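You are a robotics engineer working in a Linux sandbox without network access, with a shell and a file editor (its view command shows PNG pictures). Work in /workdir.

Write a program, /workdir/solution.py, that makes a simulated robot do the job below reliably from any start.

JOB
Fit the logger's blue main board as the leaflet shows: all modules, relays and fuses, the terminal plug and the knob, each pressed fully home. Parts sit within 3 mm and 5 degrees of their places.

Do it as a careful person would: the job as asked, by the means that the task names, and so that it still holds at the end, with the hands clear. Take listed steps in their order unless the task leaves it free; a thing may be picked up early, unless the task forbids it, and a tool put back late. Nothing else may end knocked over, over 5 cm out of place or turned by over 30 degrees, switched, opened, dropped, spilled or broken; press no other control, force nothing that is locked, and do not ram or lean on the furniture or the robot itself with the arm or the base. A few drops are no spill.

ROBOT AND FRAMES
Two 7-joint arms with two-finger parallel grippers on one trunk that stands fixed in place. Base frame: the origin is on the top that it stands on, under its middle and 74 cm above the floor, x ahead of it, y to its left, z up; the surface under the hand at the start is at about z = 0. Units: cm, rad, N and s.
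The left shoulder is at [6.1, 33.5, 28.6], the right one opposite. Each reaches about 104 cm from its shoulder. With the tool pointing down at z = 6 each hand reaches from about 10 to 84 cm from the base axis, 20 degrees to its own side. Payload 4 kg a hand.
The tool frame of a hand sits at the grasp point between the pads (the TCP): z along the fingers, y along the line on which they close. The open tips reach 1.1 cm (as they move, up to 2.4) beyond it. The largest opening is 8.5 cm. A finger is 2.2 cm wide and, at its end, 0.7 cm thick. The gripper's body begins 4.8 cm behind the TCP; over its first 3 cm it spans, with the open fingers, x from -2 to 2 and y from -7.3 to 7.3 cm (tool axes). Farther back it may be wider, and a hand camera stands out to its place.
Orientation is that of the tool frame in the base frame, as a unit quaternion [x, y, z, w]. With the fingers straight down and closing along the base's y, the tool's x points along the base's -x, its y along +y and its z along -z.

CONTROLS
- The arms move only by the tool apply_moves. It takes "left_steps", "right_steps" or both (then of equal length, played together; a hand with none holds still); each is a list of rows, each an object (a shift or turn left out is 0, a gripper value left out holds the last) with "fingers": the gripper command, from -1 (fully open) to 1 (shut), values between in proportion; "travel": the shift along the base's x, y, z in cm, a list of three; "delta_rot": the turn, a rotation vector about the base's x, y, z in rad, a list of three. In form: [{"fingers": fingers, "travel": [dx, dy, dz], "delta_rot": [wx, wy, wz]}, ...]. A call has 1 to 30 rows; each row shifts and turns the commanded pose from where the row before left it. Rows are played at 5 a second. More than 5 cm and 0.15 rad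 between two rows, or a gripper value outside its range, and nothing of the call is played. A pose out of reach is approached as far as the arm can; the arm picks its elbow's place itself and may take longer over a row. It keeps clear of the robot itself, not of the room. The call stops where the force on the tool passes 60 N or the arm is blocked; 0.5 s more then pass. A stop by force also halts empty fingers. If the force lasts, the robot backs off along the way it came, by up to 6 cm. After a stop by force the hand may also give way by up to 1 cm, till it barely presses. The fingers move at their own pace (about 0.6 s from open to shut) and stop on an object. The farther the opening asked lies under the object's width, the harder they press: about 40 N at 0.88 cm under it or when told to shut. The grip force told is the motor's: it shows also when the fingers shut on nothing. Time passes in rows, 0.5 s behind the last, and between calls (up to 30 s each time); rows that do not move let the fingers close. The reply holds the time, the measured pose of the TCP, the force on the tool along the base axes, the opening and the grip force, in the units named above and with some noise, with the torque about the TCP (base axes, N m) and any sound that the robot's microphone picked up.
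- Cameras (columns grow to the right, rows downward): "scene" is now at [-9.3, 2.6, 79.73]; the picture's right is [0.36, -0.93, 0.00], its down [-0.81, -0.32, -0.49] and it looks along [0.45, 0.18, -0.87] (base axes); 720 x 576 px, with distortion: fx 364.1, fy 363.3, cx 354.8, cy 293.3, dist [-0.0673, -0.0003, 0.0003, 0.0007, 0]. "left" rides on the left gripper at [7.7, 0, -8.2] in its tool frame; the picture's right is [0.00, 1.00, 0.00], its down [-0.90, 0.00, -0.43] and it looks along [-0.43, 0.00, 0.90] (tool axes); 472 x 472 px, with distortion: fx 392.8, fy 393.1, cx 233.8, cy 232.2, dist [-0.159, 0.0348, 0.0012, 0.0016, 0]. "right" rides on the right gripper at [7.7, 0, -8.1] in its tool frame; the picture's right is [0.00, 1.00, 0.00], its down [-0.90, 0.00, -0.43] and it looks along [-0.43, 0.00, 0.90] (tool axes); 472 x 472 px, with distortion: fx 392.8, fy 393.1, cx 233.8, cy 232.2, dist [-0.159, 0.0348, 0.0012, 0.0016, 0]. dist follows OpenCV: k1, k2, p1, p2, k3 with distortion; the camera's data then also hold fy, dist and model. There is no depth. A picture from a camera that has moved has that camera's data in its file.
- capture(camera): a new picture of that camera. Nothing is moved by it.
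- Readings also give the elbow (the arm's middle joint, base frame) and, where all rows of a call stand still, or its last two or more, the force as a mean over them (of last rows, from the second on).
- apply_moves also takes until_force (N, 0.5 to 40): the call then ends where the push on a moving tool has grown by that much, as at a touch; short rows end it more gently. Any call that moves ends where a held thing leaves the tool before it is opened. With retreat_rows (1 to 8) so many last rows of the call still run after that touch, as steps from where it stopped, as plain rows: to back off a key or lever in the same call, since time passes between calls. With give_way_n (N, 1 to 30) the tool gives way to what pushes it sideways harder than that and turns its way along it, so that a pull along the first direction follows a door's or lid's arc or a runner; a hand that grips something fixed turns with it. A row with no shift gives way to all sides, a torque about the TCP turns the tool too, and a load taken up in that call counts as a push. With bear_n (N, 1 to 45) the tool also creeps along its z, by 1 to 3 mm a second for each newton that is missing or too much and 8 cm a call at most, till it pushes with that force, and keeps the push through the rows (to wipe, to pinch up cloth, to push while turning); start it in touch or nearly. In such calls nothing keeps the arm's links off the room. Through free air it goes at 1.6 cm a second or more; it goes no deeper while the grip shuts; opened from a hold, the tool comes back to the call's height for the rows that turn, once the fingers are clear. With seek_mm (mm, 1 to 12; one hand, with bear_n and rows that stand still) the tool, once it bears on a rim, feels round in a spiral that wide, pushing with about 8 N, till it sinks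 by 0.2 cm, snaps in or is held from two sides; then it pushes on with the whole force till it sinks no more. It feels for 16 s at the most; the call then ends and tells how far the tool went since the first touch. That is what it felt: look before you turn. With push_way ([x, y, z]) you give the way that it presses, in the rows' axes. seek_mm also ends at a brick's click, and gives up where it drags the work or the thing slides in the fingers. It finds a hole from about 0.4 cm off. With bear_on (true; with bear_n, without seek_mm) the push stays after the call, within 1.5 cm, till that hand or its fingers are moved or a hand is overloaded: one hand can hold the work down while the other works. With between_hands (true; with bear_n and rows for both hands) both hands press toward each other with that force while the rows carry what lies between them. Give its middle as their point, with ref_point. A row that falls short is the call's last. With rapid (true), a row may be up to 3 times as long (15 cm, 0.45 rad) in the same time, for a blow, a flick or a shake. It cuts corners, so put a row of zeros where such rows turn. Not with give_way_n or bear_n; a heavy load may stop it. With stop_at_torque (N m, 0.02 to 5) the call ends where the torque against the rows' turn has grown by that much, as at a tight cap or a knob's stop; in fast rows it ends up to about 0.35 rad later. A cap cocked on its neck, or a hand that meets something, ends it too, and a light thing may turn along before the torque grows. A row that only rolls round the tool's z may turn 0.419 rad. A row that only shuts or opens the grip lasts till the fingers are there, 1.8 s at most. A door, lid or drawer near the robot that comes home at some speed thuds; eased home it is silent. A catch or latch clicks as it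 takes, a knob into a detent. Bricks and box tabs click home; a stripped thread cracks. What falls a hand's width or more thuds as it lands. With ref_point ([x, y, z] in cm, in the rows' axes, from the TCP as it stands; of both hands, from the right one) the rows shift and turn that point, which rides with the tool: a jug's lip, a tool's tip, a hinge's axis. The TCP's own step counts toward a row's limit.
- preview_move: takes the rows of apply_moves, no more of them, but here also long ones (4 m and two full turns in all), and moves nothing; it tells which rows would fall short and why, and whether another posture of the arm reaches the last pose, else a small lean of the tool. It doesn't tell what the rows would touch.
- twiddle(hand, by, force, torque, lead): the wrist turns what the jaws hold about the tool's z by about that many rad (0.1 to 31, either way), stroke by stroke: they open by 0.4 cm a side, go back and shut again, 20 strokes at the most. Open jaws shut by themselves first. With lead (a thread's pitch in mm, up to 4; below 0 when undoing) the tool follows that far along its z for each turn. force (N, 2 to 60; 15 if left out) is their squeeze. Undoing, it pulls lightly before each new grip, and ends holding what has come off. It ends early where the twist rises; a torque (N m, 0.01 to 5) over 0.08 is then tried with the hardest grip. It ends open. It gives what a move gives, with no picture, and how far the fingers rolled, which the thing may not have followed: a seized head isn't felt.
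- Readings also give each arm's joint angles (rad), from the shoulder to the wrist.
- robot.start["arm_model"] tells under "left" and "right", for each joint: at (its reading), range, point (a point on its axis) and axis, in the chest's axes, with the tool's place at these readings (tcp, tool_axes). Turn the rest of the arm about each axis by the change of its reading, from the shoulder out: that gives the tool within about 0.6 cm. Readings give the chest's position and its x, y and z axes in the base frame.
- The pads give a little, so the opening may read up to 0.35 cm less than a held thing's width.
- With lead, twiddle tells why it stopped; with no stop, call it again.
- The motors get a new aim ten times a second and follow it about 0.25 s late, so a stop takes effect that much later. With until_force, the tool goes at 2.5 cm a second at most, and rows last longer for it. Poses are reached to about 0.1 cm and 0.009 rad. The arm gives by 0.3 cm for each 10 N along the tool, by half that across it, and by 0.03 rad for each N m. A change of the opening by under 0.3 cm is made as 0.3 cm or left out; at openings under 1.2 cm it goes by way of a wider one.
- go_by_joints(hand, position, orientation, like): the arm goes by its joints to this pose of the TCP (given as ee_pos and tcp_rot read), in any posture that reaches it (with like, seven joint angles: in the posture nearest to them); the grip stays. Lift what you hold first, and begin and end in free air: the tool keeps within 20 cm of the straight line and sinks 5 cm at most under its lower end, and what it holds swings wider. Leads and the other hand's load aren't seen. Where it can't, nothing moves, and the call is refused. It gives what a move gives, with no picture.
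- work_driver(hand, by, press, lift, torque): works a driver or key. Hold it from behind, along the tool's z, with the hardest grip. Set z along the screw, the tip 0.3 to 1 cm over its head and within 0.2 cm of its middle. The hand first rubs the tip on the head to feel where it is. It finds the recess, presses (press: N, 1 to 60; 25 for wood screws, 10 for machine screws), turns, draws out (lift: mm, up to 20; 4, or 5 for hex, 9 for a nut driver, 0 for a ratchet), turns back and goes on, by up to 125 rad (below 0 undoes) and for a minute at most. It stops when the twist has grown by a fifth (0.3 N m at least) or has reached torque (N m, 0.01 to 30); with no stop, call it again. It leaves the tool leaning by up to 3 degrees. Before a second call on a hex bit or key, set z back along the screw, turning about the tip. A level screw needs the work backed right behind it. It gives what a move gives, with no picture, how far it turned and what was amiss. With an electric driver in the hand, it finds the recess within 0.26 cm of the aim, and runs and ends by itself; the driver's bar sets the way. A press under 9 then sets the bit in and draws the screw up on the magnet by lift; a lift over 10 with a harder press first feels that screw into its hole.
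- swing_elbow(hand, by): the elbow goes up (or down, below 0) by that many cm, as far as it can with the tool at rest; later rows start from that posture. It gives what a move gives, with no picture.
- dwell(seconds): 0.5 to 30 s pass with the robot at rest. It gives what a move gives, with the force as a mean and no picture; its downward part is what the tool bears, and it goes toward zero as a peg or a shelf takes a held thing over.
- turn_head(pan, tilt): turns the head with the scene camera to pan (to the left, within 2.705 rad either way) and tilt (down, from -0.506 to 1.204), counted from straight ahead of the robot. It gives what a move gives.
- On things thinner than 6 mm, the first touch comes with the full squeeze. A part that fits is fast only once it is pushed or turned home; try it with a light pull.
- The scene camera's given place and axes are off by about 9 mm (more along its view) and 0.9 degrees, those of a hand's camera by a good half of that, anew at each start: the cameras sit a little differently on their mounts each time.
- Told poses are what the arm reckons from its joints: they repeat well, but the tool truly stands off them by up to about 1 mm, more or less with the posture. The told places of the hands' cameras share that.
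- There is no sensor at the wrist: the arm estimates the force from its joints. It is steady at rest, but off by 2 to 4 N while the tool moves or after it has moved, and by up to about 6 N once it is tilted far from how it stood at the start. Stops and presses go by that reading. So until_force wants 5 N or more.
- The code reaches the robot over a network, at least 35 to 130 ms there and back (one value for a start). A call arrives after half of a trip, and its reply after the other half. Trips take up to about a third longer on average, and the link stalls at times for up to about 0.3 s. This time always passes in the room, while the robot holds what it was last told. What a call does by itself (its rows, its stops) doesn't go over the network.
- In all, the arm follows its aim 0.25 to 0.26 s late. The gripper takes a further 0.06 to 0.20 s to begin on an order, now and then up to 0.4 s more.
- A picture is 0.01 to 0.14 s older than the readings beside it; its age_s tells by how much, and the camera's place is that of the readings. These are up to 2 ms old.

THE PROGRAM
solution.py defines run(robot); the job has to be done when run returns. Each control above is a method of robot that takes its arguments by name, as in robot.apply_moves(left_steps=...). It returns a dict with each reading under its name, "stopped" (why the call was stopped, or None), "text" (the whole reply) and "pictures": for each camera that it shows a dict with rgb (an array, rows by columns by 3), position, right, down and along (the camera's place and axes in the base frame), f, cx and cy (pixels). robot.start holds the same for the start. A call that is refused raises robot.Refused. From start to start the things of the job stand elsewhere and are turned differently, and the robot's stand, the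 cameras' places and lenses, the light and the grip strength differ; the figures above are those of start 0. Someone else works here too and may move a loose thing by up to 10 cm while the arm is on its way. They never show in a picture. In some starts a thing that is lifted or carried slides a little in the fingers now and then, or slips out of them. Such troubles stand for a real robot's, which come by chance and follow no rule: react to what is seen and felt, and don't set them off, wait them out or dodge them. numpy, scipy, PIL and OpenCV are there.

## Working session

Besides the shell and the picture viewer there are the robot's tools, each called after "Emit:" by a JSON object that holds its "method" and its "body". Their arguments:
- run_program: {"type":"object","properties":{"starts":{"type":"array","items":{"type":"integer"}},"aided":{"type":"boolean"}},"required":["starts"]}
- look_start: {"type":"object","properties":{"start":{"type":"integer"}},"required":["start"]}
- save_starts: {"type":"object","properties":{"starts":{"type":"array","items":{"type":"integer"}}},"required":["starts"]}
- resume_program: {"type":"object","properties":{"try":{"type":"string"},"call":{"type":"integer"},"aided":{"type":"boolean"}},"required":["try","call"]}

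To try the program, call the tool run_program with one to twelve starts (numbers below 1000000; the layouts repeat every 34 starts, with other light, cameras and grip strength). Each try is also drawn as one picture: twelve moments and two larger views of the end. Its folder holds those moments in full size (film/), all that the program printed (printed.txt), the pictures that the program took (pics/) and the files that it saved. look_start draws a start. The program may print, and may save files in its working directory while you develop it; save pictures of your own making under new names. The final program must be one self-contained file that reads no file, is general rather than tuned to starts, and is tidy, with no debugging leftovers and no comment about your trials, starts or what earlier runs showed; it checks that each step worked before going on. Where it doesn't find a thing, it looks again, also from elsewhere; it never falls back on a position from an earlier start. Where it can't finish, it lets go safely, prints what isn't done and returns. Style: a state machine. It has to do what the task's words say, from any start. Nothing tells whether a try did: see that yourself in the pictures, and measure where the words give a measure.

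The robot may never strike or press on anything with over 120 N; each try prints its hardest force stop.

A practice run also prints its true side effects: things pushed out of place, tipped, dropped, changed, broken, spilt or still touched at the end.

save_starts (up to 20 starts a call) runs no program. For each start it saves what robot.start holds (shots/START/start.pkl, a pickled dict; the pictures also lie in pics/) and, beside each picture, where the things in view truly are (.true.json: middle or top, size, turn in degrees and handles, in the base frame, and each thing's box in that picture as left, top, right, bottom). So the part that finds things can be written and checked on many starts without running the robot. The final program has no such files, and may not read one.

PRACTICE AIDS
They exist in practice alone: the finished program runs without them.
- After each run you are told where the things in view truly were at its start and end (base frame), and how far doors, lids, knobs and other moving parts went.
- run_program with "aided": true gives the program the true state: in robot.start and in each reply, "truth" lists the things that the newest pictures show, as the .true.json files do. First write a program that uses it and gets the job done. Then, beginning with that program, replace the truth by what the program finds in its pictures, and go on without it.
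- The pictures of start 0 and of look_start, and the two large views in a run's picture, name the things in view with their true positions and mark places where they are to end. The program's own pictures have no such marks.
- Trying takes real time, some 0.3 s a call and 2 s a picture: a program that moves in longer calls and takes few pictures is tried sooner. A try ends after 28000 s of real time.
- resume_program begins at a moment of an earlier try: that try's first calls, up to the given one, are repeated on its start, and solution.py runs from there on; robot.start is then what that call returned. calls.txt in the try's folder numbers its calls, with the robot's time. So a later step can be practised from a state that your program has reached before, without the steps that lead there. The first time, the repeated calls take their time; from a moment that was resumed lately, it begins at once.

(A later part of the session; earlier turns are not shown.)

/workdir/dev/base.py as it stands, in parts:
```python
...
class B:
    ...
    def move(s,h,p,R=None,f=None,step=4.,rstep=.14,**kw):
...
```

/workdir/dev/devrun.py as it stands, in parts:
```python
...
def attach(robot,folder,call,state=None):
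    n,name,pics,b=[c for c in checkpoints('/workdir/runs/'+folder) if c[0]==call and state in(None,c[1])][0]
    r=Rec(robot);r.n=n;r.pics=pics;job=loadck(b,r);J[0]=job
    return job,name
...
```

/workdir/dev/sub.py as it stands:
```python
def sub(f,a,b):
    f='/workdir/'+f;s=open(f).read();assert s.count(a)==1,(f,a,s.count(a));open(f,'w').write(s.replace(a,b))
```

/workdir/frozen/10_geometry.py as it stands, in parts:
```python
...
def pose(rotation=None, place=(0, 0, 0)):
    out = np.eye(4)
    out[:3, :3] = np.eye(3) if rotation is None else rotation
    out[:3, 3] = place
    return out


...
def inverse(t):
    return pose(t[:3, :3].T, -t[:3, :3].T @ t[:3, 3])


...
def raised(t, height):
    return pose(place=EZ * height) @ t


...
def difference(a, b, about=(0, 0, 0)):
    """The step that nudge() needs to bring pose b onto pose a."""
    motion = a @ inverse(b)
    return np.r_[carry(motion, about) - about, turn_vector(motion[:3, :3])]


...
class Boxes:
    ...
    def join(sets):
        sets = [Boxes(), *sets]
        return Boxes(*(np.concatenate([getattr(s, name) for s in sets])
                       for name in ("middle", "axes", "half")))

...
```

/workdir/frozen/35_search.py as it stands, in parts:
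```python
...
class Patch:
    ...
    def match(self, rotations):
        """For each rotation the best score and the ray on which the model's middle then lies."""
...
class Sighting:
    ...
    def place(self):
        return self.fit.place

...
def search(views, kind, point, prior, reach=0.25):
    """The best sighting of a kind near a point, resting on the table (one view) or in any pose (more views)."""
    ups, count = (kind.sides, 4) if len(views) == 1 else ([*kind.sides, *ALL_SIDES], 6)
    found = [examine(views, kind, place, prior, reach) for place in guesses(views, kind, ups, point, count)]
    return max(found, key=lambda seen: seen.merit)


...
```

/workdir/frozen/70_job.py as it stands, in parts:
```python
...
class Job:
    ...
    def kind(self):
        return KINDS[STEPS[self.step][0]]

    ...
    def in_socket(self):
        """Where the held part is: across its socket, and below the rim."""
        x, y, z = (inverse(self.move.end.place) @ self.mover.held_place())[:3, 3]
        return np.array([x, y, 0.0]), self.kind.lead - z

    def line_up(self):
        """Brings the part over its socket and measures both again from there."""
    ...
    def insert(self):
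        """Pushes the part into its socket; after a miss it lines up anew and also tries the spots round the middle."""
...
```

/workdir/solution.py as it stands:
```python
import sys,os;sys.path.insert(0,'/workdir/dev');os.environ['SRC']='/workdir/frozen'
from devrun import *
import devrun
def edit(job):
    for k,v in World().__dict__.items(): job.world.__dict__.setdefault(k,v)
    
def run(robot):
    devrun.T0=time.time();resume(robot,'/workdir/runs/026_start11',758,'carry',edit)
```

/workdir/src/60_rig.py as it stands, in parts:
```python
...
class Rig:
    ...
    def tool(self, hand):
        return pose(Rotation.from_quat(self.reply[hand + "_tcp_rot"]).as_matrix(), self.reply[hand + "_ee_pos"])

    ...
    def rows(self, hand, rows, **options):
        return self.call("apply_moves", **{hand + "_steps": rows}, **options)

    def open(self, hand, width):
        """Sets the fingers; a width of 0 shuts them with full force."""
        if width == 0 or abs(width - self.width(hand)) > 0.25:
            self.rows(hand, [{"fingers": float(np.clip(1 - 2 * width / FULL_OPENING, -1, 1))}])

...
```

View /workdir/viz/a.png

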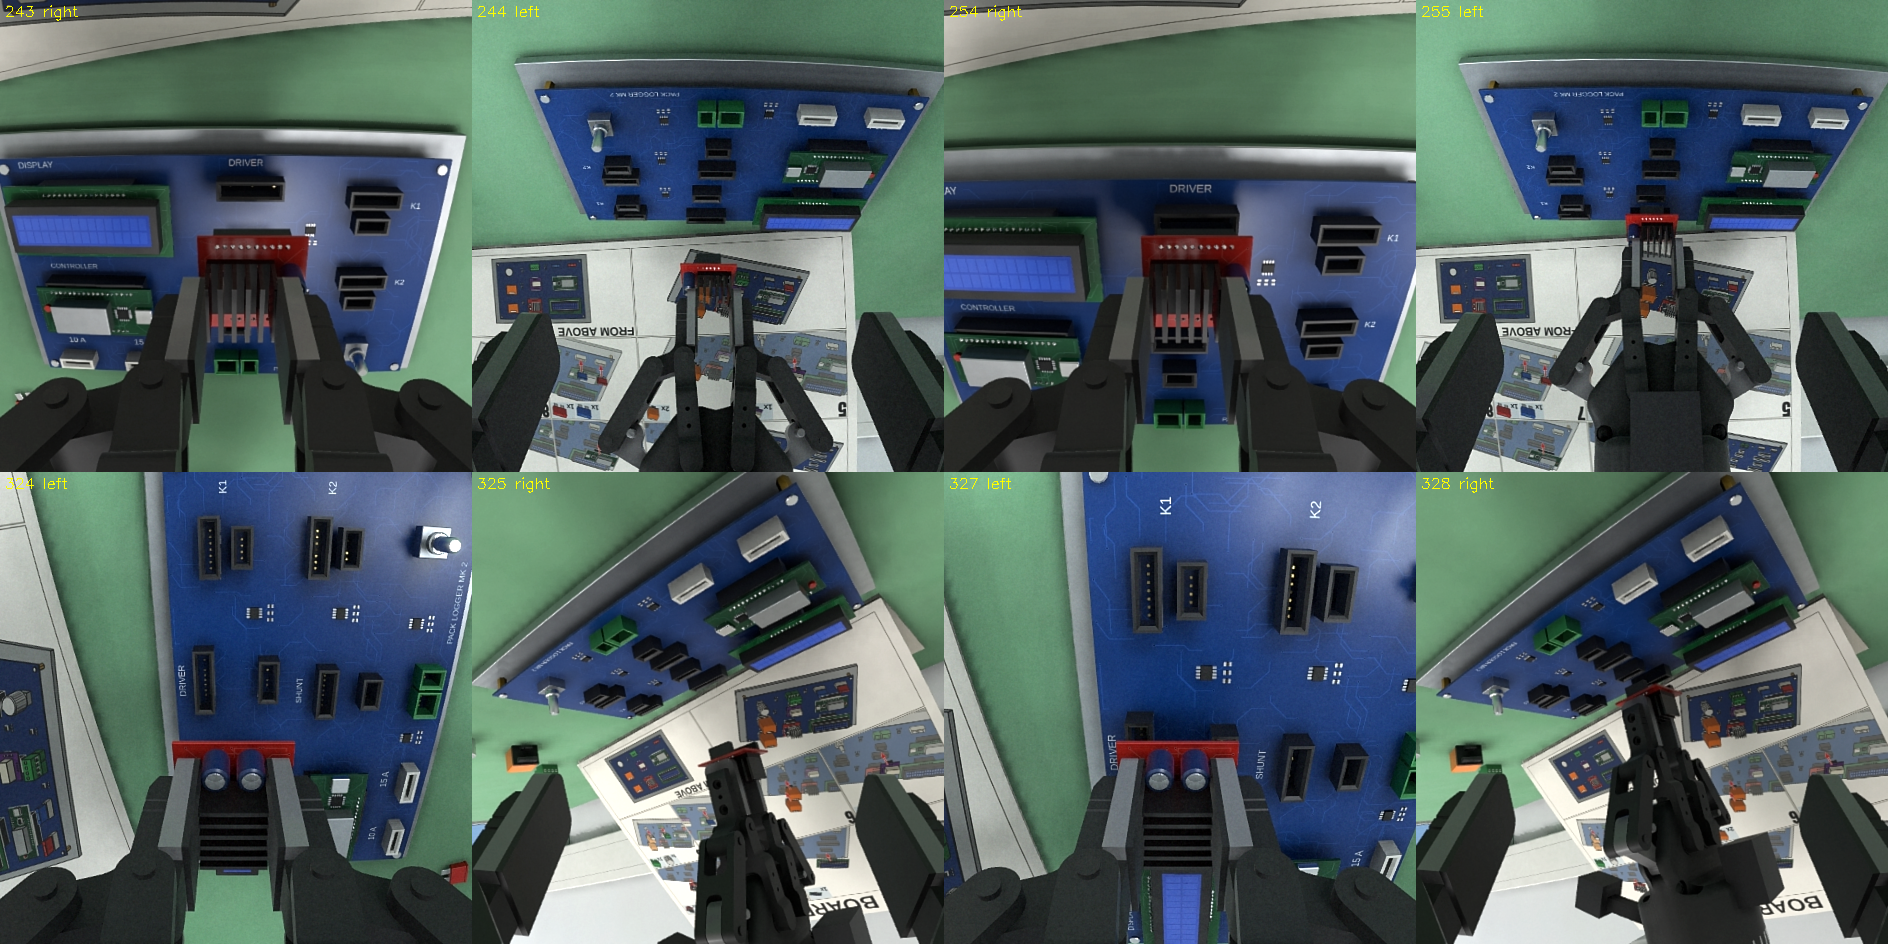

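```bash
cd /workdir && cat > /tmp/t8.py <<'E'
import glob,re,collections,numpy as np
np.set_printoptions(precision=2,suppress=True,linewidth=200)
S=collections.defaultdict(list)
def vec(l): return np.array([float(x) for x in re.search(r'rel \[([^\]]+)\]',l)[1].split()])
for f in sorted(glob.glob('/workdir/runs/02*/log.txt')):
    L=open(f).read().split('\n');step=None;prev=None;snap=False;ins=False
    for i,l in enumerate(L):
        m=re.match(r'   plan (\w+) w([\d.]+) (\S+) board',l)
        if m: plan=m.groups()
        m=re.match(r'\[(\w+)\] step (\d+) #(\d+)',l)
        if m: step=int(m[2]);ins=m[1]=='insert'
        if 'heard snap' in l: snap=True
        if ' rel [' in l:
            v=vec(l)
            if ins and l.endswith('20N'): S[step].append((snap,prev,v,f.split('/')[-2],l.split()[0],plan))
            prev=v;snap=False
for k in sorted(S):
    ok=[x for x in S[k] if x[0]];no=[x for x in S[k] if not x[0]]
    print('step',k,len(ok),len(no),'after snap mean',np.mean([x[2] for x in ok],0),'sd',np.std([x[2] for x in ok],0),'start mean',np.mean([x[1][:2] for x in ok],0))
    if k in(0,1,2,3,4,5,8):
      for x in S[k]:
        if not x[0] and x[3]!='026_start11' or k==3: print('    ',x[0],x[3],x[4],x[5],x[1],x[2])
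E
python3 /tmp/t8.py
```

```text
step 0 16 1 after snap mean [-0.01  0.   -0.08  0.06 -0.06  0.05] sd [0.04 0.02 0.04 0.15 0.15 0.17] start mean [ 0.   -0.01]
     False 025_start10 #126 ('left', '2.36', '0>0') [-0.01 -0.02  1.06  0.1  -0.1  -0.11] [-0.01 -0.01  0.6  -0.04 -0.28 -0.11]
step 1 16 12 after snap mean [-0.01  0.02 -0.08  0.06  0.13  0.03] sd [0.03 0.05 0.03 0.18 0.23 0.12] start mean [0.03 0.01]
     False 022_start31 #140 ('right', '1.70', '0>0') [ 0.01 -0.01  1.07  0.19 -0.01 -0.04] [-0.01  0.01  0.63  0.16  0.21 -0.03]
     False 022_start31 #148 ('right', '1.70', '0>0') [-0.03  0.09  0.94  0.05  0.1   0.14] [-0.03 -0.    0.62 -0.1   0.43  0.14]
     False 025_start10 #178 ('left', '1.70', '5l>5l') [-0.02  0.02  1.04 -0.02 -0.11 -0.  ] [ 0.01  0.18  0.67  0.33 -0.25  0.23]
     False 025_start9 #147 ('right', '1.70', '0>0') [-0.06  0.01  1.1   0.07  0.22  0.14] [-0.    0.02  0.61  0.29  0.16 -0.11]
     False 025_start9 #155 ('right', '1.70', '0>0') [-0.04 -0.01  1.08  0.22  0.16  0.03] [-0.05  0.02  0.56  0.31  0.49 -0.08]
     False 026_start13 #170 ('right', '1.70', '0>0') [ 0.02 -0.03  1.04  0.1  -0.12  0.12] [-0.01 -0.01  0.61  0.22  0.44  0.  ]
     False 026_start13 #178 ('right', '1.70', '0>0') [ 0.05 -0.    0.92 -0.3  -0.15  0.01] [-0.05  0.03  0.62  0.04  0.36 -0.02]
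     False 026_start13 #181 ('right', '1.70', '0>0') [ 0.26 -0.04  0.99 -0.06 -0.08 -0.01] [ 0.2  -0.07  0.67 -0.06 -0.08 -0.01]
     False 026_start13 #184 ('right', '1.70', '0>0') [-0.21 -0.05  0.94 -0.06 -0.08 -0.01] [-0.2   0.01  0.69  0.09  0.58 -0.35]
step 2 16 29 after snap mean [ 0.01  0.03 -0.05 -0.    0.05  0.03] sd [0.04 0.08 0.03 0.15 0.15 0.15] start mean [-0.02 -0.01]
     False 020_start1 #218 ('right', '2.00', '5l>5l') [-0.05  0.01  1.05 -0.    0.25 -0.  ] [ 0.   -0.02  0.73 -0.    0.25 -0.  ]
     False 020_start1 #224 ('right', '2.00', '5l>5l') [-0.   -0.02  1.04 -0.18 -0.14 -0.25] [ 0.01 -0.02  0.74 -0.18 -0.14 -0.25]
     False 020_start1 #227 ('right', '2.00', '5l>5l') [ 0.22 -0.04  0.98 -0.18 -0.14 -0.25] [ 0.2  -0.01  0.74 -0.18 -0.14 -0.25]
     False 020_start1 #230 ('right', '2.00', '5l>5l') [-0.25 -0.02  0.98 -0.18 -0.14 -0.25] [-0.23 -0.03  0.73 -0.18 -0.14 -0.25]
     False 020_start1 #233 ('right', '2.00', '5l>5l') [ 0.06  0.12  0.98 -0.18 -0.14 -0.25] [ 0.1   0.24  0.67 -0.18 -0.14 -0.25]
     False 020_start1 #236 ('right', '2.00', '5l>5l') [-0.09 -0.2   1.   -0.18 -0.14 -0.25] [-0.12 -0.23  0.73 -0.18 -0.14 -0.25]
     False 021_start1 #221 ('right', '2.00', '5l>5l') [0.04 0.   1.08 0.21 0.13 0.19] [ 0.06 -0.02  0.67  0.05  0.13  0.19]
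     False 021_start1 #227 ('right', '2.00', '5l>5l') [ 0.03 -0.    0.98 -0.05  0.18  0.19] [ 0.03 -0.01  0.66 -0.05  0.18  0.19]
     False 021_start1 #230 ('right', '2.00', '5l>5l') [ 0.18  0.01  0.93 -0.05  0.18  0.19] [0.23 0.02 0.74 0.11 0.17 0.19]
     False 022_start31 #190 ('left', '2.00', '5l>5l') [-0.01  0.02  1.03 -0.18  0.09  0.14] [-0.03 -0.02  0.7  -0.07  0.1   0.14]
     False 022_start31 #198 ('left', '2.00', '5l>5l') [ 0.01  0.02  1.   -0.28  0.13 -0.04] [-0.05  0.02  0.7  -0.29  0.24 -0.04]
     False 023_start1 #244 ('right', '2.00', '5l>5l') [ 0.01 -0.01  1.04  0.17  0.1   0.19] [0.03 0.01 0.65 0.17 0.1  0.19]
     False 023_start1 #252 ('right', '2.00', '5l>5l') [-0.   -0.06  0.98 -0.04 -0.01  0.07] [ 0.02  0.01  0.63 -0.04 -0.01  0.07]
     False 023_start1 #255 ('right', '2.00', '5l>5l') [ 0.23  0.04  0.9   0.12 -0.02  0.16] [ 0.27 -0.02  0.72 -0.05 -0.01  0.15]
     False 023_start1 #258 ('right', '2.00', '5l>5l') [-0.16 -0.03  1.02  0.04 -0.09  0.07] [-0.12  0.    0.64 -0.04 -0.17 -0.01]
     False 023_start1 #261 ('right', '2.00', '5l>5l') [ 0.13  0.15  0.9   0.12 -0.02  0.16] [ 0.13  0.15  0.66  0.12 -0.02  0.16]
     False 023_start5 #216 ('left', '2.00', '5l>5l') [-0.05  0.01  1.04 -0.09  0.3   0.19] [-0.02 -0.02  0.63  0.01 -0.18  0.03]
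     False 023_start5 #224 ('left', '2.00', '5l>5l') [ 0.03  0.03  1.    0.14 -0.31  0.1 ] [ 0.02 -0.    0.65  0.11 -0.15  0.26]
     False 023_start5 #227 ('left', '2.00', '5l>5l') [ 0.24 -0.    0.92  0.11 -0.15  0.1 ] [ 0.23 -0.02  0.73  0.02 -0.49  0.1 ]
     False 023_start5 #230 ('left', '2.00', '5l>5l') [-0.19 -0.06  1.   -0.15 -0.11  0.25] [-0.1  -0.02  0.65 -0.04 -0.18  0.09]
     False 023_start5 #233 ('left', '2.00', '5l>5l') [ 0.08  0.21  0.96 -0.14 -0.11  0.09] [0.12 0.22 0.73 0.05 0.17 0.26]
step 3 14 18 after snap mean [-0.01 -0.   -0.04 -0.05 -0.07  0.04] sd [0.04 0.03 0.04 0.2  0.31 0.16] start mean [-0.03 -0.01]
     True 020_start12 #244 ('right', '2.20', '5l>5l') [-0.   -0.01  1.01  0.07 -0.08 -0.22] [ 0.04  0.01 -0.08 -0.04 -0.11 -0.22]
     False 020_start2 #267 ('right', '2.20', '0>0') [-0.01 -0.03  0.98 -0.05  0.06  0.37] [-0.03  0.    0.62  0.06 -0.06  0.37]
     False 020_start2 #273 ('right', '2.20', '0>0') [ 0.03  0.01  1.04 -0.1   0.11  0.24] [ 0.    0.    0.66  0.02 -0.01  0.35]
     True 020_start2 #276 ('right', '2.20', '0>0') [ 0.2  -0.07  0.89 -0.1   0.11  0.35] [ 0.02 -0.01 -0.06  0.02  0.22  0.35]
     False 021_start1 #268 ('right', '1.20', '10l>10l') [-0.01 -0.01  0.98  0.31 -0.17 -0.2 ] [ 0.03 -0.01  0.61  0.31 -0.34 -0.28]
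     True 021_start1 #274 ('right', '1.20', '10l>10l') [ 0.03  0.    0.93 -0.04  0.17  0.11] [ 0.03 -0.02 -0.06 -0.12  0.09  0.1 ]
     False 021_start12 #246 ('right', '2.20', '5l>5l') [ 0.02  0.01  1.06  0.06  0.26 -0.12] [ 0.04 -0.02  0.61 -0.1  -0.02 -0.24]
     False 021_start12 #252 ('right', '2.20', '5l>5l') [ 0.04  0.02  0.99 -0.14  0.03 -0.31] [ 0.04 -0.06  0.65 -0.17  0.13 -0.09]
     False 021_start12 #255 ('right', '2.20', '5l>5l') [ 0.29  0.    0.94 -0.14  0.02 -0.09] [ 0.26  0.01  0.74 -0.14  0.02 -0.09]
     True 021_start12 #258 ('right', '2.20', '5l>5l') [-0.15  0.03  0.99 -0.14  0.02 -0.09] [-0.   -0.05 -0.08 -0.34 -0.51 -0.12]
     False 022_start1 #373 ('right', '1.20', '10l>10l') [ 0.07 -0.    1.    0.2  -0.26  0.06] [ 0.05  0.03  0.7   0.21 -0.09 -0.02]
     False 022_start1 #381 ('right', '1.20', '10l>10l') [ 0.02 -0.04  0.99 -0.05 -0.04 -0.32] [ 0.03 -0.01  0.67 -0.05 -0.04 -0.32]
     False 022_start1 #384 ('right', '1.20', '10l>10l') [ 0.31  0.    0.95 -0.07 -0.04 -0.16] [ 0.27 -0.02  0.73 -0.15 -0.12 -0.17]
     True 022_start1 #387 ('right', '1.20', '10l>10l') [-0.19 -0.02  0.99 -0.15 -0.28 -0.17] [-0.01 -0.   -0.06 -0.16 -0.44 -0.17]
     True 022_start31 #244 ('right', '2.20', '0>0') [-0.05  0.01  1.04  0.13  0.3   0.22] [-0.05  0.04  0.03  0.33  0.    0.23]
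     False 023_start1 #305 ('right', '1.20', '10l>10l') [0.02 0.01 1.05 0.01 0.18 0.24] [-0.06  0.01  0.68 -0.07 -0.06  0.15]
     False 023_start1 #313 ('right', '1.20', '10l>10l') [-0.01  0.02  0.98 -0.1  -0.11  0.1 ] [-0.01  0.03  0.63 -0.02 -0.36  0.03]
     False 023_start1 #316 ('right', '1.20', '10l>10l') [ 0.22 -0.01  0.97 -0.    0.13 -0.05] [ 0.23  0.04  0.76 -0.02 -0.03  0.11]
     True 023_start1 #319 ('right', '1.20', '10l>10l') [-0.21 -0.    0.95 -0.02 -0.2   0.03] [-0.09  0.01 -0.06 -0.03 -0.35  0.1 ]
     True 023_start5 #279 ('left', '2.20', '0>0') [ 0.01 -0.01  1.05  0.04  0.19 -0.03] [-0.   -0.03  0.02 -0.07  0.17 -0.03]
     False 024_start6 #368 ('right', '2.20', '0>0') [ 0.05 -0.05  1.11  0.13 -0.11 -0.11] [-0.01 -0.07  0.02 -0.2   0.02 -0.11]
     True 025_start10 #285 ('right', '2.20', '10l>10l') [0.03 0.03 1.09 0.15 0.1  0.1 ] [-0.04  0.07  0.03  0.15  0.11  0.21]
     False 025_start8 #282 ('left', '1.20', '20l>20l') [ 0.   -0.01  1.01 -0.11  0.25  0.18] [0.01 0.02 0.66 0.   0.24 0.16]
     True 025_start8 #290 ('left', '1.20', '20l>20l') [ 0.04 -0.04  1.01 -0.19 -0.09  0.09] [-0.02  0.02 -0.06 -0.25  0.61  0.11]
     True 025_start9 #364 ('right', '2.20', '0>0') [ 0.03  0.01  1.07 -0.01 -0.05  0.18] [-0.08 -0.05 -0.02  0.03  0.1   0.18]
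     False 026_start11 #376 ('left', '2.20', '0>0') [-0.01  0.    1.03 -0.12  0.04  0.25] [ 0.03  0.01  0.68 -0.   -0.07  0.13]
     False 026_start11 #384 ('left', '2.20', '0>0') [-0.03  0.01  0.99  0.   -0.22  0.09] [ 0.05  0.06  0.66 -0.    0.13  0.09]
     False 026_start11 #387 ('left', '2.20', '0>0') [ 0.28 -0.    0.96 -0.    0.13 -0.02] [ 0.23  0.02  0.73  0.   -0.1  -0.02]
     True 026_start11 #390 ('left', '2.20', '0>0') [-0.22  0.02  0.97  0.   -0.1  -0.02] [-0.    0.04 -0.06  0.12 -0.56 -0.03]
     False 026_start13 #284 ('left', '2.20', '5l>5l') [-0.03 -0.03  1.06 -0.07  0.31 -0.23] [-0.    0.07  0.65  0.18 -0.07 -0.24]
     True 026_start13 #292 ('left', '2.20', '5l>5l') [-0.01 -0.1   1.02 -0.33 -0.12  0.08] [ 0.02 -0.04 -0.01 -0.42 -0.17 -0.08]
     True 026_start14 #350 ('right', '2.20', '10l>10l') [ 0.02 -0.    0.98  0.13 -0.19 -0.18] [-0.01 -0.01 -0.08  0.13 -0.07 -0.07]
step 4 15 4 after snap mean [ 0.02  0.02 -0.01 -0.16 -0.04 -0.05] sd [0.06 0.04 0.06 0.25 0.21 0.16] start mean [-0.01 -0.01]
     False 020_start2 #315 ('left', '2.78', '45l>45h') [ 0.02  0.06  1.09 -0.02 -0.14  0.1 ] [-0.01 -0.01  0.6  -0.53 -0.39 -0.18]
     False 020_start2 #321 ('left', '2.78', '45l>45h') [-0.04  0.04  1.03 -0.05  0.17  0.22] [-0.    0.03  0.58 -0.41 -0.12 -0.16]
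     False 020_start2 #324 ('left', '2.78', '45l>45h') [ 0.23 -0.02  0.95  0.2   0.15 -0.14] [ 0.25  0.04  0.74 -0.3  -0.1  -0.42]
     False 022_start1 #432 ('right', '2.78', '45l>45h') [ 0.02 -0.04  0.99  0.19 -0.18  0.09] [ 0.03  0.01  0.6  -0.42 -0.1  -0.06]
step 5 15 13 after snap mean [-0.    0.04  0.02 -0.12  0.06  0.01] sd [0.04 0.1  0.09 0.24 0.23 0.19] start mean [-0.01  0.02]
     False 021_start1 #410 ('right', '2.78', '35l>55h') [-0.01  0.06  1.03  0.03 -0.12  0.12] [ 0.04 -0.05  0.65 -0.33 -0.19 -0.1 ]
     False 021_start1 #416 ('right', '2.78', '35l>55h') [-0.05 -0.07  1.05 -0.22 -0.19  0.02] [-0.02 -0.09  0.63 -0.57 -0.01 -0.17]
     False 021_start1 #419 ('right', '2.78', '35l>55h') [ 0.2   0.01  0.93 -0.07 -0.06 -0.28] [ 0.22 -0.09  0.65 -0.43 -0.1  -0.38]
     False 021_start1 #422 ('right', '2.78', '35l>55h') [-0.17 -0.03  0.93 -0.07 -0.15  0.13] [-0.21 -0.1   0.64 -0.32 -0.08 -0.02]
     False 021_start1 #425 ('right', '2.78', '35l>55h') [ 0.1   0.14  1.01  0.14 -0.09 -0.02] [ 0.08  0.24  0.68 -0.47 -0.05 -0.27]
     False 021_start1 #428 ('right', '2.78', '35l>55h') [-0.13 -0.22  0.96  0.04 -0.07 -0.27] [-0.08 -0.17  0.39 -0.32 -0.07  0.34]
     False 021_start12 #390 ('right', '2.78', '60h>30l') [-0.04 -0.02  1.01 -0.25 -0.09 -0.  ] [ 0.03 -0.02  0.97 -0.27 -0.04 -0.24]
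     False 021_start12 #396 ('right', '2.78', '60h>30l') [-0.03  0.04  1.09  0.03 -0.03 -0.21] [-0.02  0.04  1.09 -0.05 -0.14 -0.07]
     False 021_start12 #399 ('right', '2.78', '60h>30l') [ 0.17  0.02  1.09 -0.08 -0.04 -0.09] [ 0.15  0.09  1.08 -0.09 -0.01  0.01]
step 6 10 11 after snap mean [-0.01  0.02 -0.02 -0.4  -0.02 -0.05] sd [0.04 0.03 0.06 0.3  0.21 0.19] start mean [-0.03  0.  ]
step 7 11 3 after snap mean [ 0.    0.02 -0.02 -0.37 -0.07  0.04] sd [0.04 0.03 0.09 0.2  0.21 0.19] start mean [0.   0.01]
step 8 13 15 after snap mean [ 0.01 -0.03 -0.05 -0.19  0.03  0.04] sd [0.05 0.02 0.02 0.29 0.19 0.17] start mean [ 0.01 -0.04]
     False 021_start12 #702 ('right', '2.39', '60h>30l') [-0.03 -0.06  1.   -0.05  0.05 -0.2 ] [ 0.03  0.1   0.65 -0.46 -0.26 -0.03]
     False 023_start1 #659 ('left', '2.39', '60h>30l') [-0.07 -0.05  1.06  0.15 -0.16 -0.14] [-0.02 -0.    0.64 -0.2  -0.06  0.19]
     False 023_start1 #667 ('left', '2.39', '60h>30l') [-0.01  0.02  1.03  0.06 -0.09 -0.14] [ 0.01  0.04  0.65 -0.52 -0.15 -0.  ]
     False 024_start6 #1037 ('right', '2.39', '60h>30l') [ 0.03  0.01  1.09 -0.13  0.06 -0.08] [ 0.02 -0.02  0.66 -0.29 -0.29 -0.09]
     False 024_start6 #1045 ('right', '2.39', '60h>30l') [-0.02  0.    0.95  0.07  0.05  0.1 ] [ 0.04 -0.03  0.67 -0.29 -0.35 -0.15]
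     False 024_start6 #1048 ('right', '2.39', '60h>30l') [ 0.25 -0.03  0.98 -0.14  0.14 -0.04] [ 0.27  0.01  0.8  -0.29 -0.35 -0.15]
     False 024_start6 #1051 ('right', '2.39', '60h>30l') [-0.17 -0.03  0.98 -0.17 -0.24 -0.18] [-0.19 -0.04  0.79 -0.29 -0.38 -0.26]
     False 024_start6 #1054 ('right', '2.39', '60h>30l') [0.09 0.2  0.98 0.18 0.07 0.21] [ 0.13  0.21  0.8  -0.53 -0.27  0.08]
     False 025_start8 #638 ('left', '1.47', '0>0') [ 0.03  0.11  1.05 -0.14 -0.15  0.03] [-0.03  0.03  0.71 -0.25 -0.14  0.03]
     False 025_start8 #646 ('left', '1.47', '0>0') [-0.03  0.12  1.04  0.21 -0.18 -0.24] [-0.01  0.    0.69  0.21 -0.18 -0.24]
     False 025_start8 #649 ('left', '1.47', '0>0') [ 0.21 -0.02  0.98  0.21 -0.18 -0.24] [ 0.26  0.09  0.79  0.21 -0.18 -0.24]
     False 025_start8 #652 ('left', '1.47', '0>0') [-0.17  0.07  0.99  0.21 -0.18 -0.24] [-0.21  0.04  0.81  0.21 -0.18 -0.24]
     False 025_start8 #655 ('left', '1.47', '0>0') [ 0.13  0.23  1.    0.21 -0.18 -0.24] [ 0.11  0.28  0.78  0.21 -0.18 -0.24]
     False 025_start8 #658 ('left', '1.47', '0>0') [-0.11 -0.08  1.    0.21 -0.18 -0.24] [-0.08  0.01  0.73  0.32 -0.19 -0.24]
     False 025_start8 #661 ('left', '1.47', '0>0') [-0.1   0.22  0.95  0.21 -0.18 -0.24] [-0.07  0.33  0.79  0.21 -0.18 -0.24]
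step 9 10 17 after snap mean [ 0.02 -0.03 -0.18 -0.03  0.02 -0.01] sd [0.05 0.04 0.16 0.13 0.15 0.12] start mean [ 0.01 -0.  ]
```

```bash
cd /workdir && grep -l "seek_mm\|bear_n" dev/* bak/* 2>/dev/null; grep -l "seek\|bear" runs/*/printed.txt runs/*/*.py 2>/dev/null | head; ls runs | head -20; ls dev bak; ls runs/010*
```

```text
runs/013_start4/printed.txt
002_start1
004_start1
005_start1
006_start1
007_start7
008_start7
009_start4
010_start4
011_start4
012_start4
013_start4
014_start4
015_start0
015_start1
016_start0
017_start0
017_start1
017_start2
018_start0
019_start3
bak:
run017
sol_019.py
src_a

dev:
__pycache__
allt.pkl
around.sh
ba.pkl
ba.py
base.py
board.pkl
board2.pkl
build.py
check.py
colours.py
devrun.py
dims.py
exp1.py
fitboard.py
fitparts.py
gather.py
hooks.py
kin0.py
knobs.pkl
lib.py
map.py
meas.py
mk_boardset.py
mk_heldset.py
mk_merit.py
mk_stereo.py
mont.py
ov.py
ov.txt
parts.pkl
pics.py
replay.py
res.sh
shapes.py
show.sh
showlog.py
span.sh
stereo_22_1.pkl
stereo_22_31.pkl
sub.py
t_a.py
t_board.py
t_cal.py
t_grid.py
t_held.py
t_home.py
t_knob.py
t_plan.py
t_q.py
t_room.py
t_search.py
t_sides.py
t_stereo.py
t_track.py
tables.pkl
use_dev.sh
zero.py
calls.txt
film
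film.png
log.pkl
pics
printed.txt
solution.py
```

```bash
cd /workdir && grep -n -i "seek\|bear" runs/013_start4/printed.txt | cut -c1-400 | head; cat runs/013_start4/solution.py | head -60; grep -n "seek\|bear" runs/01[0-4]*/solution.py | head
```

```text
59:     #123 apply_moves STOP stopped in row 3 (left hand): it sank and bears again, or is held from two sides; the commanded pose is now the measured one
60:     #123 rel [ 0.07 -0.73 -0.16  0.29  0.13 -0.41] F [0.5, 0.2, -1.4] w 2.41 {'bear_n': np.float64(19.957945873003972), 'seek_mm': 3, 'push_way': [0.0, 0.0, -1.0]}
import sys
sys.path.insert(0,"/workdir/dev")
from devrun import run
```

```bash
cd /workdir && cat > dev/exp2.py <<'E'
"""entry experiments: how deep does the part get with several ways of going down (never down to the snap)"""
from devrun import *
import devrun
def path(job,points,**k):
    """points: (x,y,depth) in the socket's frame"""
    rig,h=job.rig,job.move.hand;rows=[];aim=rig.aims[h]
    for x,y,d in points:
        T=raised(job.move.end.place@pose(place=(x,y,0)),job.kind.lead-d)@inverse(job.mover.hold.offset)
        rows.append({'travel':(T-aim)[:3,3].tolist()});aim=pose(place=(T-aim)[:3,3])@aim
    s=rig.robot.r.apply_moves(**{h+'_steps':rows},**k);rig.reply=s;rig.aims[h]=aim if not s['stopped'] else rig.tool(h)
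    if s.get('heard'): print('HEARD',s['heard'])
    return s['stopped']
def straight(job,x,y,D): path(job,[(x,y,d) for d in np.linspace(-.25,D,8)])
def helix(r,n=8,N=24):
    def f(job,x,y,D):
        path(job,[(x+r*np.cos(2*np.pi*k/n),y+r*np.sin(2*np.pi*k/n),d) for k,d in enumerate(np.linspace(-.1,D,N))]+[(x,y,D)])
    return f
def cross(r):
    def f(job,x,y,D):
        straight(job,x,y,D)
        for k in (0,2,1,3):
            if job.in_socket()[1]>.24: break
            a=k*np.pi/2;path(job,[(x+r*np.cos(a)/2,y+r*np.sin(a)/2,D),(x+r*np.cos(a),y+r*np.sin(a),D)])
    return f
def go(robot,folder,call,strategies,offsets,D=.42):
    job,_=attach(robot,folder,call,'insert');rig=job.rig
    so=sys.stdout;sys.stdout=open('log.txt','w')
    job.line_up()
    for name,f in strategies.items():
        out=[]
        for x,y in offsets:
            path(job,[(x,y,-.35)]*2);f(job,x,y,D);a,d=job.in_socket();F=rig.reply[job.move.hand+'_contact_force']
            out.append('%.2f'%d);print(name,x,y,a,'%.2f'%d,F)
            path(job,[(a[0],a[1],d-.1),(a[0],a[1],-.35)])
        o=job.mover.hold.offset.copy();job.line_up();print(name,' '.join(out),'slid',difference(job.mover.hold.offset,o,o[:3,3])*(1,1,1,57,57,57),file=so)
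OFF=[(0,0),(.07,0),(-.07,0),(0,.07),(0,-.07),(.15,0),(-.15,0),(0,.15),(0,-.15),(.1,.1),(-.1,.1),(.1,-.1),(-.1,-.1)]
E
cat > solution.py <<'E'
import sys,os;sys.path.insert(0,'/workdir/dev')
from exp2 import *
def run(robot):
    go(robot,'026_start11',248,{'straight':straight,'helix.12':helix(.12),'helix.2':helix(.2),'cross.2':cross(.2),'straight2':straight},OFF)
E
cat dev/lib.py
```

```text
import glob,os
def load(ns,upto='99'):
    for f in sorted(glob.glob(os.environ.get('SRC','/workdir/src')+'/*.py')):
        if os.path.basename(f)[:2]<=upto: exec(compile(open(f).read(),f,'exec'),ns)
```

Emit:
{"method": "resume_program", "body": {"try": "026_start11", "call": 248, "aided": true}}

```text
start 11: the program crashed; ended at 832 s after 139 calls; force stops 0; side effects: none; picture: runs/028_start11/film.png
truly, at the start (base frame, cm): blue main board middle [31.0, -1.5, 2.1], turned -91.0 degrees; display module middle [8.7, 13.4, 0.9], turned 138.0 degrees; controller module middle [44.1, 17.3, 0.9], turned -32.0 degrees; red driver module middle [12.3, 4.6, 1.4], turned -43.0 degrees; purple shunt module middle [12.6, -18.8, 1.0], turned -52.0 degrees; orange relay middle [35.3, -27.4, 1.1], turned 15.0 degrees; red blade fuse middle [19.0, 13.7, 0.2], turned -78.0 degrees; blue blade fuse middle [40.5, 31.9, 0.2], turned 35.0 degrees; green terminal plug middle [42.7, -34.0, 0.8], turned -179.0 degrees; silver knob middle [28.3, -26.3, 0.9], turned -172.0 degrees; logger leaflet middle [53.2, -9.4, 13.3], turned -84.0 degrees; fuse stand middle [27.5, 26.5, 0.6], turned -90.0 degrees
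truly, at the end (base frame, cm): blue main board middle [31.0, -1.5, 2.1], turned -91.0 degrees; display module middle [34.9, 4.6, 3.0], turned -91.0 degrees; controller module middle [29.7, 5.2, 3.0], turned -91.0 degrees; red driver module middle [34.5, -1.5, 4.1], turned -111.0 degrees; purple shunt module middle [12.6, -18.8, 1.0], turned -52.0 degrees; orange relay middle [35.3, -27.4, 1.1], turned 15.0 degrees; red blade fuse middle [19.0, 13.7, 0.2], turned -78.0 degrees; blue blade fuse middle [40.5, 31.9, 0.2], turned 35.0 degrees; green terminal plug middle [42.7, -34.0, 0.8], turned -179.0 degrees; silver knob middle [28.3, -26.3, 0.9], turned -172.0 degrees; logger leaflet middle [53.2, -9.4, 13.3], turned -84.0 degrees
straight 0.14 0.15 0.02 0.09 0.08 0.23 -0.01 0.06 -0.07 0.31 0.02 0.32 0.02 slid [-0.01 -0.   -0.01  0.38  0.02 -0.07]
helix.12 0.33 0.29 0.10 0.14 0.18 0.09 0.05 0.10 0.10 0.08 -0.02 -0.08 -0.08 slid [ 0.02  0.    0.13 -1.05  0.81 -0.13]
Traceback (most recent call last):
  File "solution.py", line 4, in run
    go(robot,'026_start11',248,{'straight':straight,'helix.12':helix(.12),'helix.2':helix(.2),'cross.2':cross(.2),'straight2':straight},OFF)
    ~~^^^^^^^^^^^^^^^^^^^^^^^^^^^^^^^^^^^^^^^^^^^^^^^^^^^^^^^^^^^^^^^^^^^^^^^^^^^^^^^^^^^^^^^^^^^^^^^^^^^^^^^^^^^^^^^^^^^^^^^^^^^^^^^^^^^^^^
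  File "/workdir/dev/exp2.py", line 35, in go
    o=job.mover.hold.offset.copy();job.line_up();print(name,' '.join(out),'slid',difference(job.mover.hold.offset,o,o[:3,3])*(1,1,1,57,57,57),file=so)
                                   ~~~~~~~~~~~^^
  File "/workdir/dev/devrun.py", line 70, in new
    try: return old(s)
                ~~~^^^
  File "/workdir/src/70_job.py", line 372, in line_up
    if not self.sight_socket() and not self.review_room(self.rig.picture("scene")):
           ~~~~~~~~~~~~~~~~~^^
  File "/workdir/src/70_job.py", line 340, in sight_socket
    own, held = self.measure_hold()
                ~~~~~~~~~~~~~~~~~^^
  File "/workdir/src/70_job.py", line 290, in measure_hold
    self.mover.check_hold()
    ~~~~~~~~~~~~~~~~~~~~~^^
  File "/workdir/src/65_moves.py", line 68, in check_hold
    raise Dropped("the fingers are empty")
devrun.Dropped: the fingers are empty
```

```bash
cd /workdir && cut -c1-170 runs/028_start11/log.txt
```

```text
[line_up] step 2 #248 pic 247 t 552 real 158 (robot 0)
     #249 rel [-0.01 -0.02  1.92 -0.06  0.19 -0.02] F [0.4, 2.4, -1.3] w 2.21 
   held [-0.01  0.03 -0.   -0.02  0.   -0.01] sup 0.95 n 327 pic 250 TRUE d[ 0.16  0.06 -0.12] y-91/-91 t0/0
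   sight_board [ 0.09 -0.01 -0.01  0.   -0.24 -0.04] sup 0.74 n 491
   sight_board [ 0.05 -0.06  0.01 -0.26 -0.21  0.04] sup 0.74 n 1030
   watched [-0.   -0.    0.01 -0.03 -0.   -0.  ] sup 0.74 n 688 pic 251 TRUE d[ 0.16  0.07 -0.13] y-91/-91 t0/0
     #252 rel [-0.02 -0.    1.48 -0.18  0.14  0.01] F [-0.1, 2.5, 0.4] w 2.21 10N
   held [ 0.02 -0.02  0.01  0.04  0.01  0.02] sup 0.92 n 315 pic 253 TRUE d[ 0.21  0.11 -0.1 ] y-91/-91 t0/0
   sight_board [ 0.08  0.   -0.01 -0.07 -0.25 -0.01] sup 0.72 n 447
   sight_board [ 0.05 -0.06  0.01 -0.24 -0.2   0.06] sup 0.75 n 1015
   watched [-0.01  0.    0.03 -0.07 -0.01 -0.13] sup 0.72 n 693 pic 254 TRUE d[ 0.2   0.11 -0.12] y-91/-91 t0/0
     #255 rel [-0.05 -0.    0.97 -0.12  0.14  0.09] F [-0.8, 2.0, 0.5] w 2.21 7N
straight 0 0 [-0.05 -0.01  0.  ] 0.14 [-1.8, 0.7, 7.0]
straight 0.07 0 [-0.01 -0.05  0.  ] 0.15 [-2.0, 1.6, 6.5]
straight -0.07 0 [-0.12 -0.01  0.  ] 0.02 [-2.5, -0.8, 12.1]
straight 0 0.07 [-0.07 -0.01  0.  ] 0.09 [-2.3, -0.7, 10.1]
straight 0 -0.07 [-0.08 -0.01  0.  ] 0.08 [0.3, -0.7, 12.5]
straight 0.15 0 [0.01 0.   0.  ] 0.23 [-1.7, 0.4, 7.8]
straight -0.15 0 [-0.17 -0.    0.  ] -0.01 [-2.7, -1.8, 13.5]
straight 0 0.15 [-0.04  0.09  0.  ] 0.06 [-3.1, -1.8, 13.6]
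straight 0 -0.15 [-0.06 -0.18  0.  ] -0.07 [-2.7, -2.1, 14.7]
straight 0.1 0.1 [ 0.02 -0.05  0.  ] 0.31 [-4.1, 1.0, 9.9]
straight -0.1 0.1 [-0.15 -0.02  0.  ] 0.02 [-5.5, -3.0, 15.3]
straight 0.1 -0.1 [-0.03 -0.    0.  ] 0.32 [1.3, 1.3, 9.6]
straight -0.1 -0.1 [-0.14 -0.    0.  ] 0.02 [0.2, -3.7, 17.1]
[line_up] step 2 #255 pic 254 t 560 real 198 (robot 5)
     #256 rel [-0.16 -0.01  1.89 -0.12  0.14  0.2 ] F [-0.1, 1.3, -1.0] w 2.21 
   held [-0.03  0.   -0.01  0.3  -0.01  0.01] sup 0.94 n 319 pic 257 TRUE d[ 0.18  0.03 -0.06] y-91/-91 t0/0
   sight_board [ 0.06 -0.02 -0.   -0.06 -0.23 -0.05] sup 0.74 n 486
   sight_board [ 0.05 -0.06  0.01 -0.25 -0.2   0.05] sup 0.74 n 1022
   watched [-0.02  0.    0.03 -0.02 -0.3  -0.04] sup 0.72 n 678 pic 258 TRUE d[ 0.16  0.03 -0.09] y-91/-91 t0/1
     #259 rel [-0.02 -0.02  1.1   0.14 -0.05  0.16] F [0.0, 1.3, 0.7] w 2.21 10N
   held [ 0.02  0.    0.    0.07 -0.    0.03] sup 0.93 n 325 pic 260 TRUE d[ 0.17  0.01 -0.16] y-91/-91 t1/0
   sight_board [ 0.07 -0.02  0.   -0.1  -0.2  -0.06] sup 0.71 n 412
   sight_board [ 0.05 -0.05  0.01 -0.25 -0.21  0.06] sup 0.74 n 992
   watched [ 0.02 -0.   -0.03  0.03  0.34 -0.07] sup 0.73 n 684 pic 261 TRUE d[ 0.2   0.11 -0.13] y-91/-91 t1/0
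     #262 rel [-0.02  0.01  0.71  0.07 -0.1  -0.24] F [-0.5, 1.3, 1.8] w 2.21 7N
helix.12 0 0 [-0.01  0.03  0.  ] 0.33 [-1.4, 1.0, 9.3]
helix.12 0.07 0 [-0.02  0.03  0.  ] 0.29 [-1.1, 2.2, 8.9]
helix.12 -0.07 0 [-0.03 -0.01  0.  ] 0.10 [-1.8, -1.4, 12.1]
helix.12 0 0.07 [0.01 0.09 0.  ] 0.14 [-1.2, 0.2, 9.4]
helix.12 0 -0.07 [-0.01  0.04  0.  ] 0.18 [2.4, 0.6, 7.5]
helix.12 0.15 0 [0.04 0.07 0.  ] 0.09 [-0.2, 1.7, 5.9]
helix.12 -0.15 0 [-0.07 -0.03  0.  ] 0.05 [-1.5, -0.9, 8.9]
helix.12 0 0.15 [-0.02  0.04  0.  ] 0.10 [-4.0, 0.0, 6.6]
helix.12 0 -0.15 [ 0.01 -0.01  0.  ] 0.10 [-0.8, 1.1, 5.1]
helix.12 0.1 0.1 [0.06 0.09 0.  ] 0.08 [-1.8, 0.6, 2.6]
helix.12 -0.1 0.1 [-0.04  0.08  0.  ] -0.02 [-3.0, 0.5, 4.4]
helix.12 0.1 -0.1 [0.03 0.08 0.  ] -0.08 [2.7, 1.6, 2.1]
helix.12 -0.1 -0.1 [-0.11 -0.02  0.  ] -0.08 [0.2, 0.7, 1.7]
[line_up] step 2 #262 pic 261 t 623 real 258 (robot 10)
     #263 rel [-0.14  0.12  1.93  0.07 -0.1  -0.13] F [0.7, 1.2, -2.1] w 2.21 
   held [ 0.06  0.    0.03 -0.71  0.01  0.07] sup 0.84 n 281 pic 264 TRUE d[ 0.17  0.11 -0.06] y-91/-92 t2/1
   sight_board [ 0.08  0.    0.01 -0.01 -0.22 -0.09] sup 0.75 n 494
   sight_board [ 0.05 -0.06  0.01 -0.27 -0.21  0.06] sup 0.75 n 1040
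   watched [-0.03  0.01  0.08 -0.28  0.69 -0.11] sup 0.70 n 671 pic 265 TRUE d[ 0.14  0.11 -0.14] y-91/-91 t2/1
     #266 rel [-0.03  0.11  1.88  0.09 -0.06 -0.19] F [0.1, 0.9, -1.8] w 2.21 10N
   held [-0.01 -0.03 -0.   -0.01 -0.01 -0.05] sup 0.89 n 296 pic 267 TRUE d[ 0.11  0.03 -0.16] y-92/-91 t0/0
   sight_board [ 0.07 -0.03 -0.   -0.07 -0.2  -0.05] sup 0.74 n 496
   sight_board [ 0.05 -0.05  0.   -0.28 -0.19  0.06] sup 0.74 n 1024
   watched [-0.01 -0.    0.02 -0.05  0.11 -0.05] sup 0.69 n 678 pic 268 TRUE d[ 0.1   0.04 -0.17] y-92/-91 t1/0
     #269 rel [ 0.05  0.13  1.46  0.26 -0.13 -0.12] F [0.5, 1.1, 0.2] w 2.21 7N
helix.2 0 0 [0.05 0.01 0.  ] -0.03 [-1.0, 0.5, 1.6]
helix.2 0.07 0 [0.1  0.13 0.  ] -0.11 [-0.1, -0.2, -0.8]
helix.2 -0.07 0 [-0.04  0.12  0.  ] -0.18 [0.3, 1.3, -1.5]
helix.2 0 0.07 [0.03 0.18 0.  ] -0.24 [-0.1, 1.4, -0.1]
helix.2 0 -0.07 [-0.02  0.03  0.  ] -0.30 [-0.5, 0.9, -0.7]
helix.2 0.15 0 [0.13 0.07 0.  ] -0.36 [-0.3, 0.3, -0.4]
helix.2 -0.15 0 [-0.13  0.1   0.  ] -0.44 [-0.3, 1.6, 0.5]
helix.2 0 0.15 [0.02 0.31 0.  ] -0.47 [0.1, 0.4, -1.1]
helix.2 0 -0.15 [-0.35  0.21  0.  ] -0.90 [-0.6, 0.7, 25.0]
helix.2 0.1 0.1 [-0.01  0.25  0.  ] -0.86 [-2.2, -3.4, 25.7]
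helix.2 -0.1 0.1 [-0.44  0.13  0.  ] -0.90 [-2.2, -0.1, 23.5]
helix.2 0.1 -0.1 [0.12 0.05 0.  ] -0.68 [-1.9, -3.4, 19.9]
helix.2 -0.1 -0.1 [-0.03  0.06  0.  ] -0.70 [-2.2, -4.0, 20.9]
[line_up] step 2 #269 pic 268 t 731 real 315 (robot 15)
     #270 rel [-0.06  0.04  1.65 -0.2  -0.02 -0.  ] F [-0.1, 1.2, -0.1] w 0.0 
  !! SETBACK in line_up step 2 #270: the fingers are empty
```

```bash
cd /workdir && python3 - <<'E'
import sys;sys.path.insert(0,'/workdir/dev')
from sub import sub
sub('dev/exp2.py',"rows.append({'travel':(T-aim)[:3,3].tolist()});aim=pose(place=(T-aim)[:3,3])@aim","d=(T-aim)[:3,3].round(2);rows.append({'travel':d.tolist()});aim=pose(place=d)@aim")
sub('dev/exp2.py',"path(job,[(x,y,-.35)]*2);f(job,x,y,D);a,d=job.in_socket()","path(job,[(x,y,-.35)]*2);print('hover',job.in_socket(),end=' ');f(job,x,y,D);a,d=job.in_socket()")
sub('dev/exp2.py',"def cross(r):","""def circle(r,n=8):
    def f(job,x,y,D):
        straight(job,x,y,D)
        if job.in_socket()[1]<.24: path(job,[(x+r*np.cos(2*np.pi*k/n),y+r*np.sin(2*np.pi*k/n),D) for k in range(n+2)]+[(x,y,D)])
    return f
def seek(job,x,y,D):
    path(job,[(x,y,-.1)]);path(job,[(x,y,-.1)]*2,bear_n=9,seek_mm=2,push_way=[0,0,-1]);print(job.rig.reply['stopped'],end=' ')
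def cross(r):""")
sub('dev/exp2.py',"D=.42","D=.52")
E
cat > solution.py <<'E'
import sys,os;sys.path.insert(0,'/workdir/dev')
from exp2 import *
def run(robot):
    go(robot,'026_start11',248,{'straight':straight,'helix.12':helix(.12),'circle.15':circle(.15),'cross.2':cross(.2),'helix.18':helix(.18),'circle.25':circle(.25),'seek':seek},OFF)
E
```

```text
(no output)
```

Emit:
{"method": "resume_program", "body": {"try": "026_start11", "call": 248, "aided": true}}

```text
start 11: the program crashed; ended at 1366 s after 415 calls; force stops 0; side effects: driver board is still touched; picture: runs/029_start11/film.png
truly, at the start (base frame, cm): blue main board middle [31.0, -1.5, 2.1], turned -91.0 degrees; display module middle [8.7, 13.4, 0.9], turned 138.0 degrees; controller module middle [44.1, 17.3, 0.9], turned -32.0 degrees; red driver module middle [12.3, 4.6, 1.4], turned -43.0 degrees; purple shunt module middle [12.6, -18.8, 1.0], turned -52.0 degrees; orange relay middle [35.3, -27.4, 1.1], turned 15.0 degrees; red blade fuse middle [19.0, 13.7, 0.2], turned -78.0 degrees; blue blade fuse middle [40.5, 31.9, 0.2], turned 35.0 degrees; green terminal plug middle [42.7, -34.0, 0.8], turned -179.0 degrees; silver knob middle [28.3, -26.3, 0.9], turned -172.0 degrees; logger leaflet middle [53.2, -9.4, 13.3], turned -84.0 degrees; fuse stand middle [27.5, 26.5, 0.6], turned -90.0 degrees
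truly, at the end (base frame, cm): blue main board middle [30.9, -1.5, 2.1], turned -92.0 degrees; display module middle [34.9, 4.6, 3.0], turned -92.0 degrees; controller module middle [29.7, 5.2, 3.0], turned -92.0 degrees; red driver module middle [34.4, -2.8, 4.2], turned -93.0 degrees; purple shunt module middle [12.6, -18.8, 1.0], turned -52.0 degrees; orange relay middle [35.3, -27.4, 1.1], turned 15.0 degrees; blue blade fuse middle [40.5, 31.9, 0.2], turned 35.0 degrees; green terminal plug middle [42.7, -34.0, 0.8], turned -179.0 degrees; silver knob middle [28.3, -26.3, 0.9], turned -172.0 degrees; logger leaflet middle [53.2, -9.4, 13.3], turned -84.0 degrees
straight 0.07 0.25 0.01 0.10 0.05 0.10 -0.05 0.03 -0.07 0.16 -0.01 0.21 -0.02 slid [ 0.07 -0.04  0.    0.17  0.83 -0.13]
helix.12 0.17 0.17 0.11 0.20 0.18 0.17 0.03 0.18 0.09 0.23 0.06 0.19 0.07 slid [-0.01  0.01 -0.01  0.49 -0.14  0.14]
circle.15 0.08 0.25 0.08 0.09 0.08 0.26 -0.06 0.08 0.09 0.27 0.03 0.24 0.09 slid [ 0.01 -0.08 -0.06  0.54 -0.01 -0.32]
cross.2 0.23 0.24 0.05 0.22 0.24 0.20 0.01 0.24 0.23 0.24 0.05 0.25 0.05 slid [-0.02  0.02  0.09  0.04 -0.07  0.15]
helix.18 0.24 0.23 0.24 0.25 0.22 0.23 0.09 0.26 0.23 0.25 0.26 0.21 0.12 slid [ 0.08 -0.02  0.01  0.31  0.85  0.09]
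circle.25 0.30 0.32 0.29 0.35 0.32 0.30 0.13 0.32 0.22 0.35 0.26 0.30 0.30 slid [ 0.05  0.04 -0.03 -0.08  1.53 -0.12]
Traceback (most recent call last):
  File "solution.py", line 4, in run
    go(robot,'026_start11',248,{'straight':straight,'helix.12':helix(.12),'circle.15':circle(.15),'cross.2':cross(.2),'helix.18':helix(.18),'circle.25':circle(.25),'seek':seek},OFF)
    ~~^^^^^^^^^^^^^^^^^^^^^^^^^^^^^^^^^^^^^^^^^^^^^^^^^^^^^^^^^^^^^^^^^^^^^^^^^^^^^^^^^^^^^^^^^^^^^^^^^^^^^^^^^^^^^^^^^^^^^^^^^^^^^^^^^^^^^^^^^^^^^^^^^^^^^^^^^^^^^^^^^^^^^^^^^^^^^^^
  File "/workdir/dev/exp2.py", line 42, in go
    o=job.mover.hold.offset.copy();job.line_up();print(name,' '.join(out),'slid',difference(job.mover.hold.offset,o,o[:3,3])*(1,1,1,57,57,57),file=so)
                                   ~~~~~~~~~~~^^
  File "/workdir/dev/devrun.py", line 70, in new
    try: return old(s)
                ~~~^^^
  File "/workdir/src/70_job.py", line 375, in line_up
    raise Setback("something is in the way over the socket")
devrun.Setback: something is in the way over the socket
```

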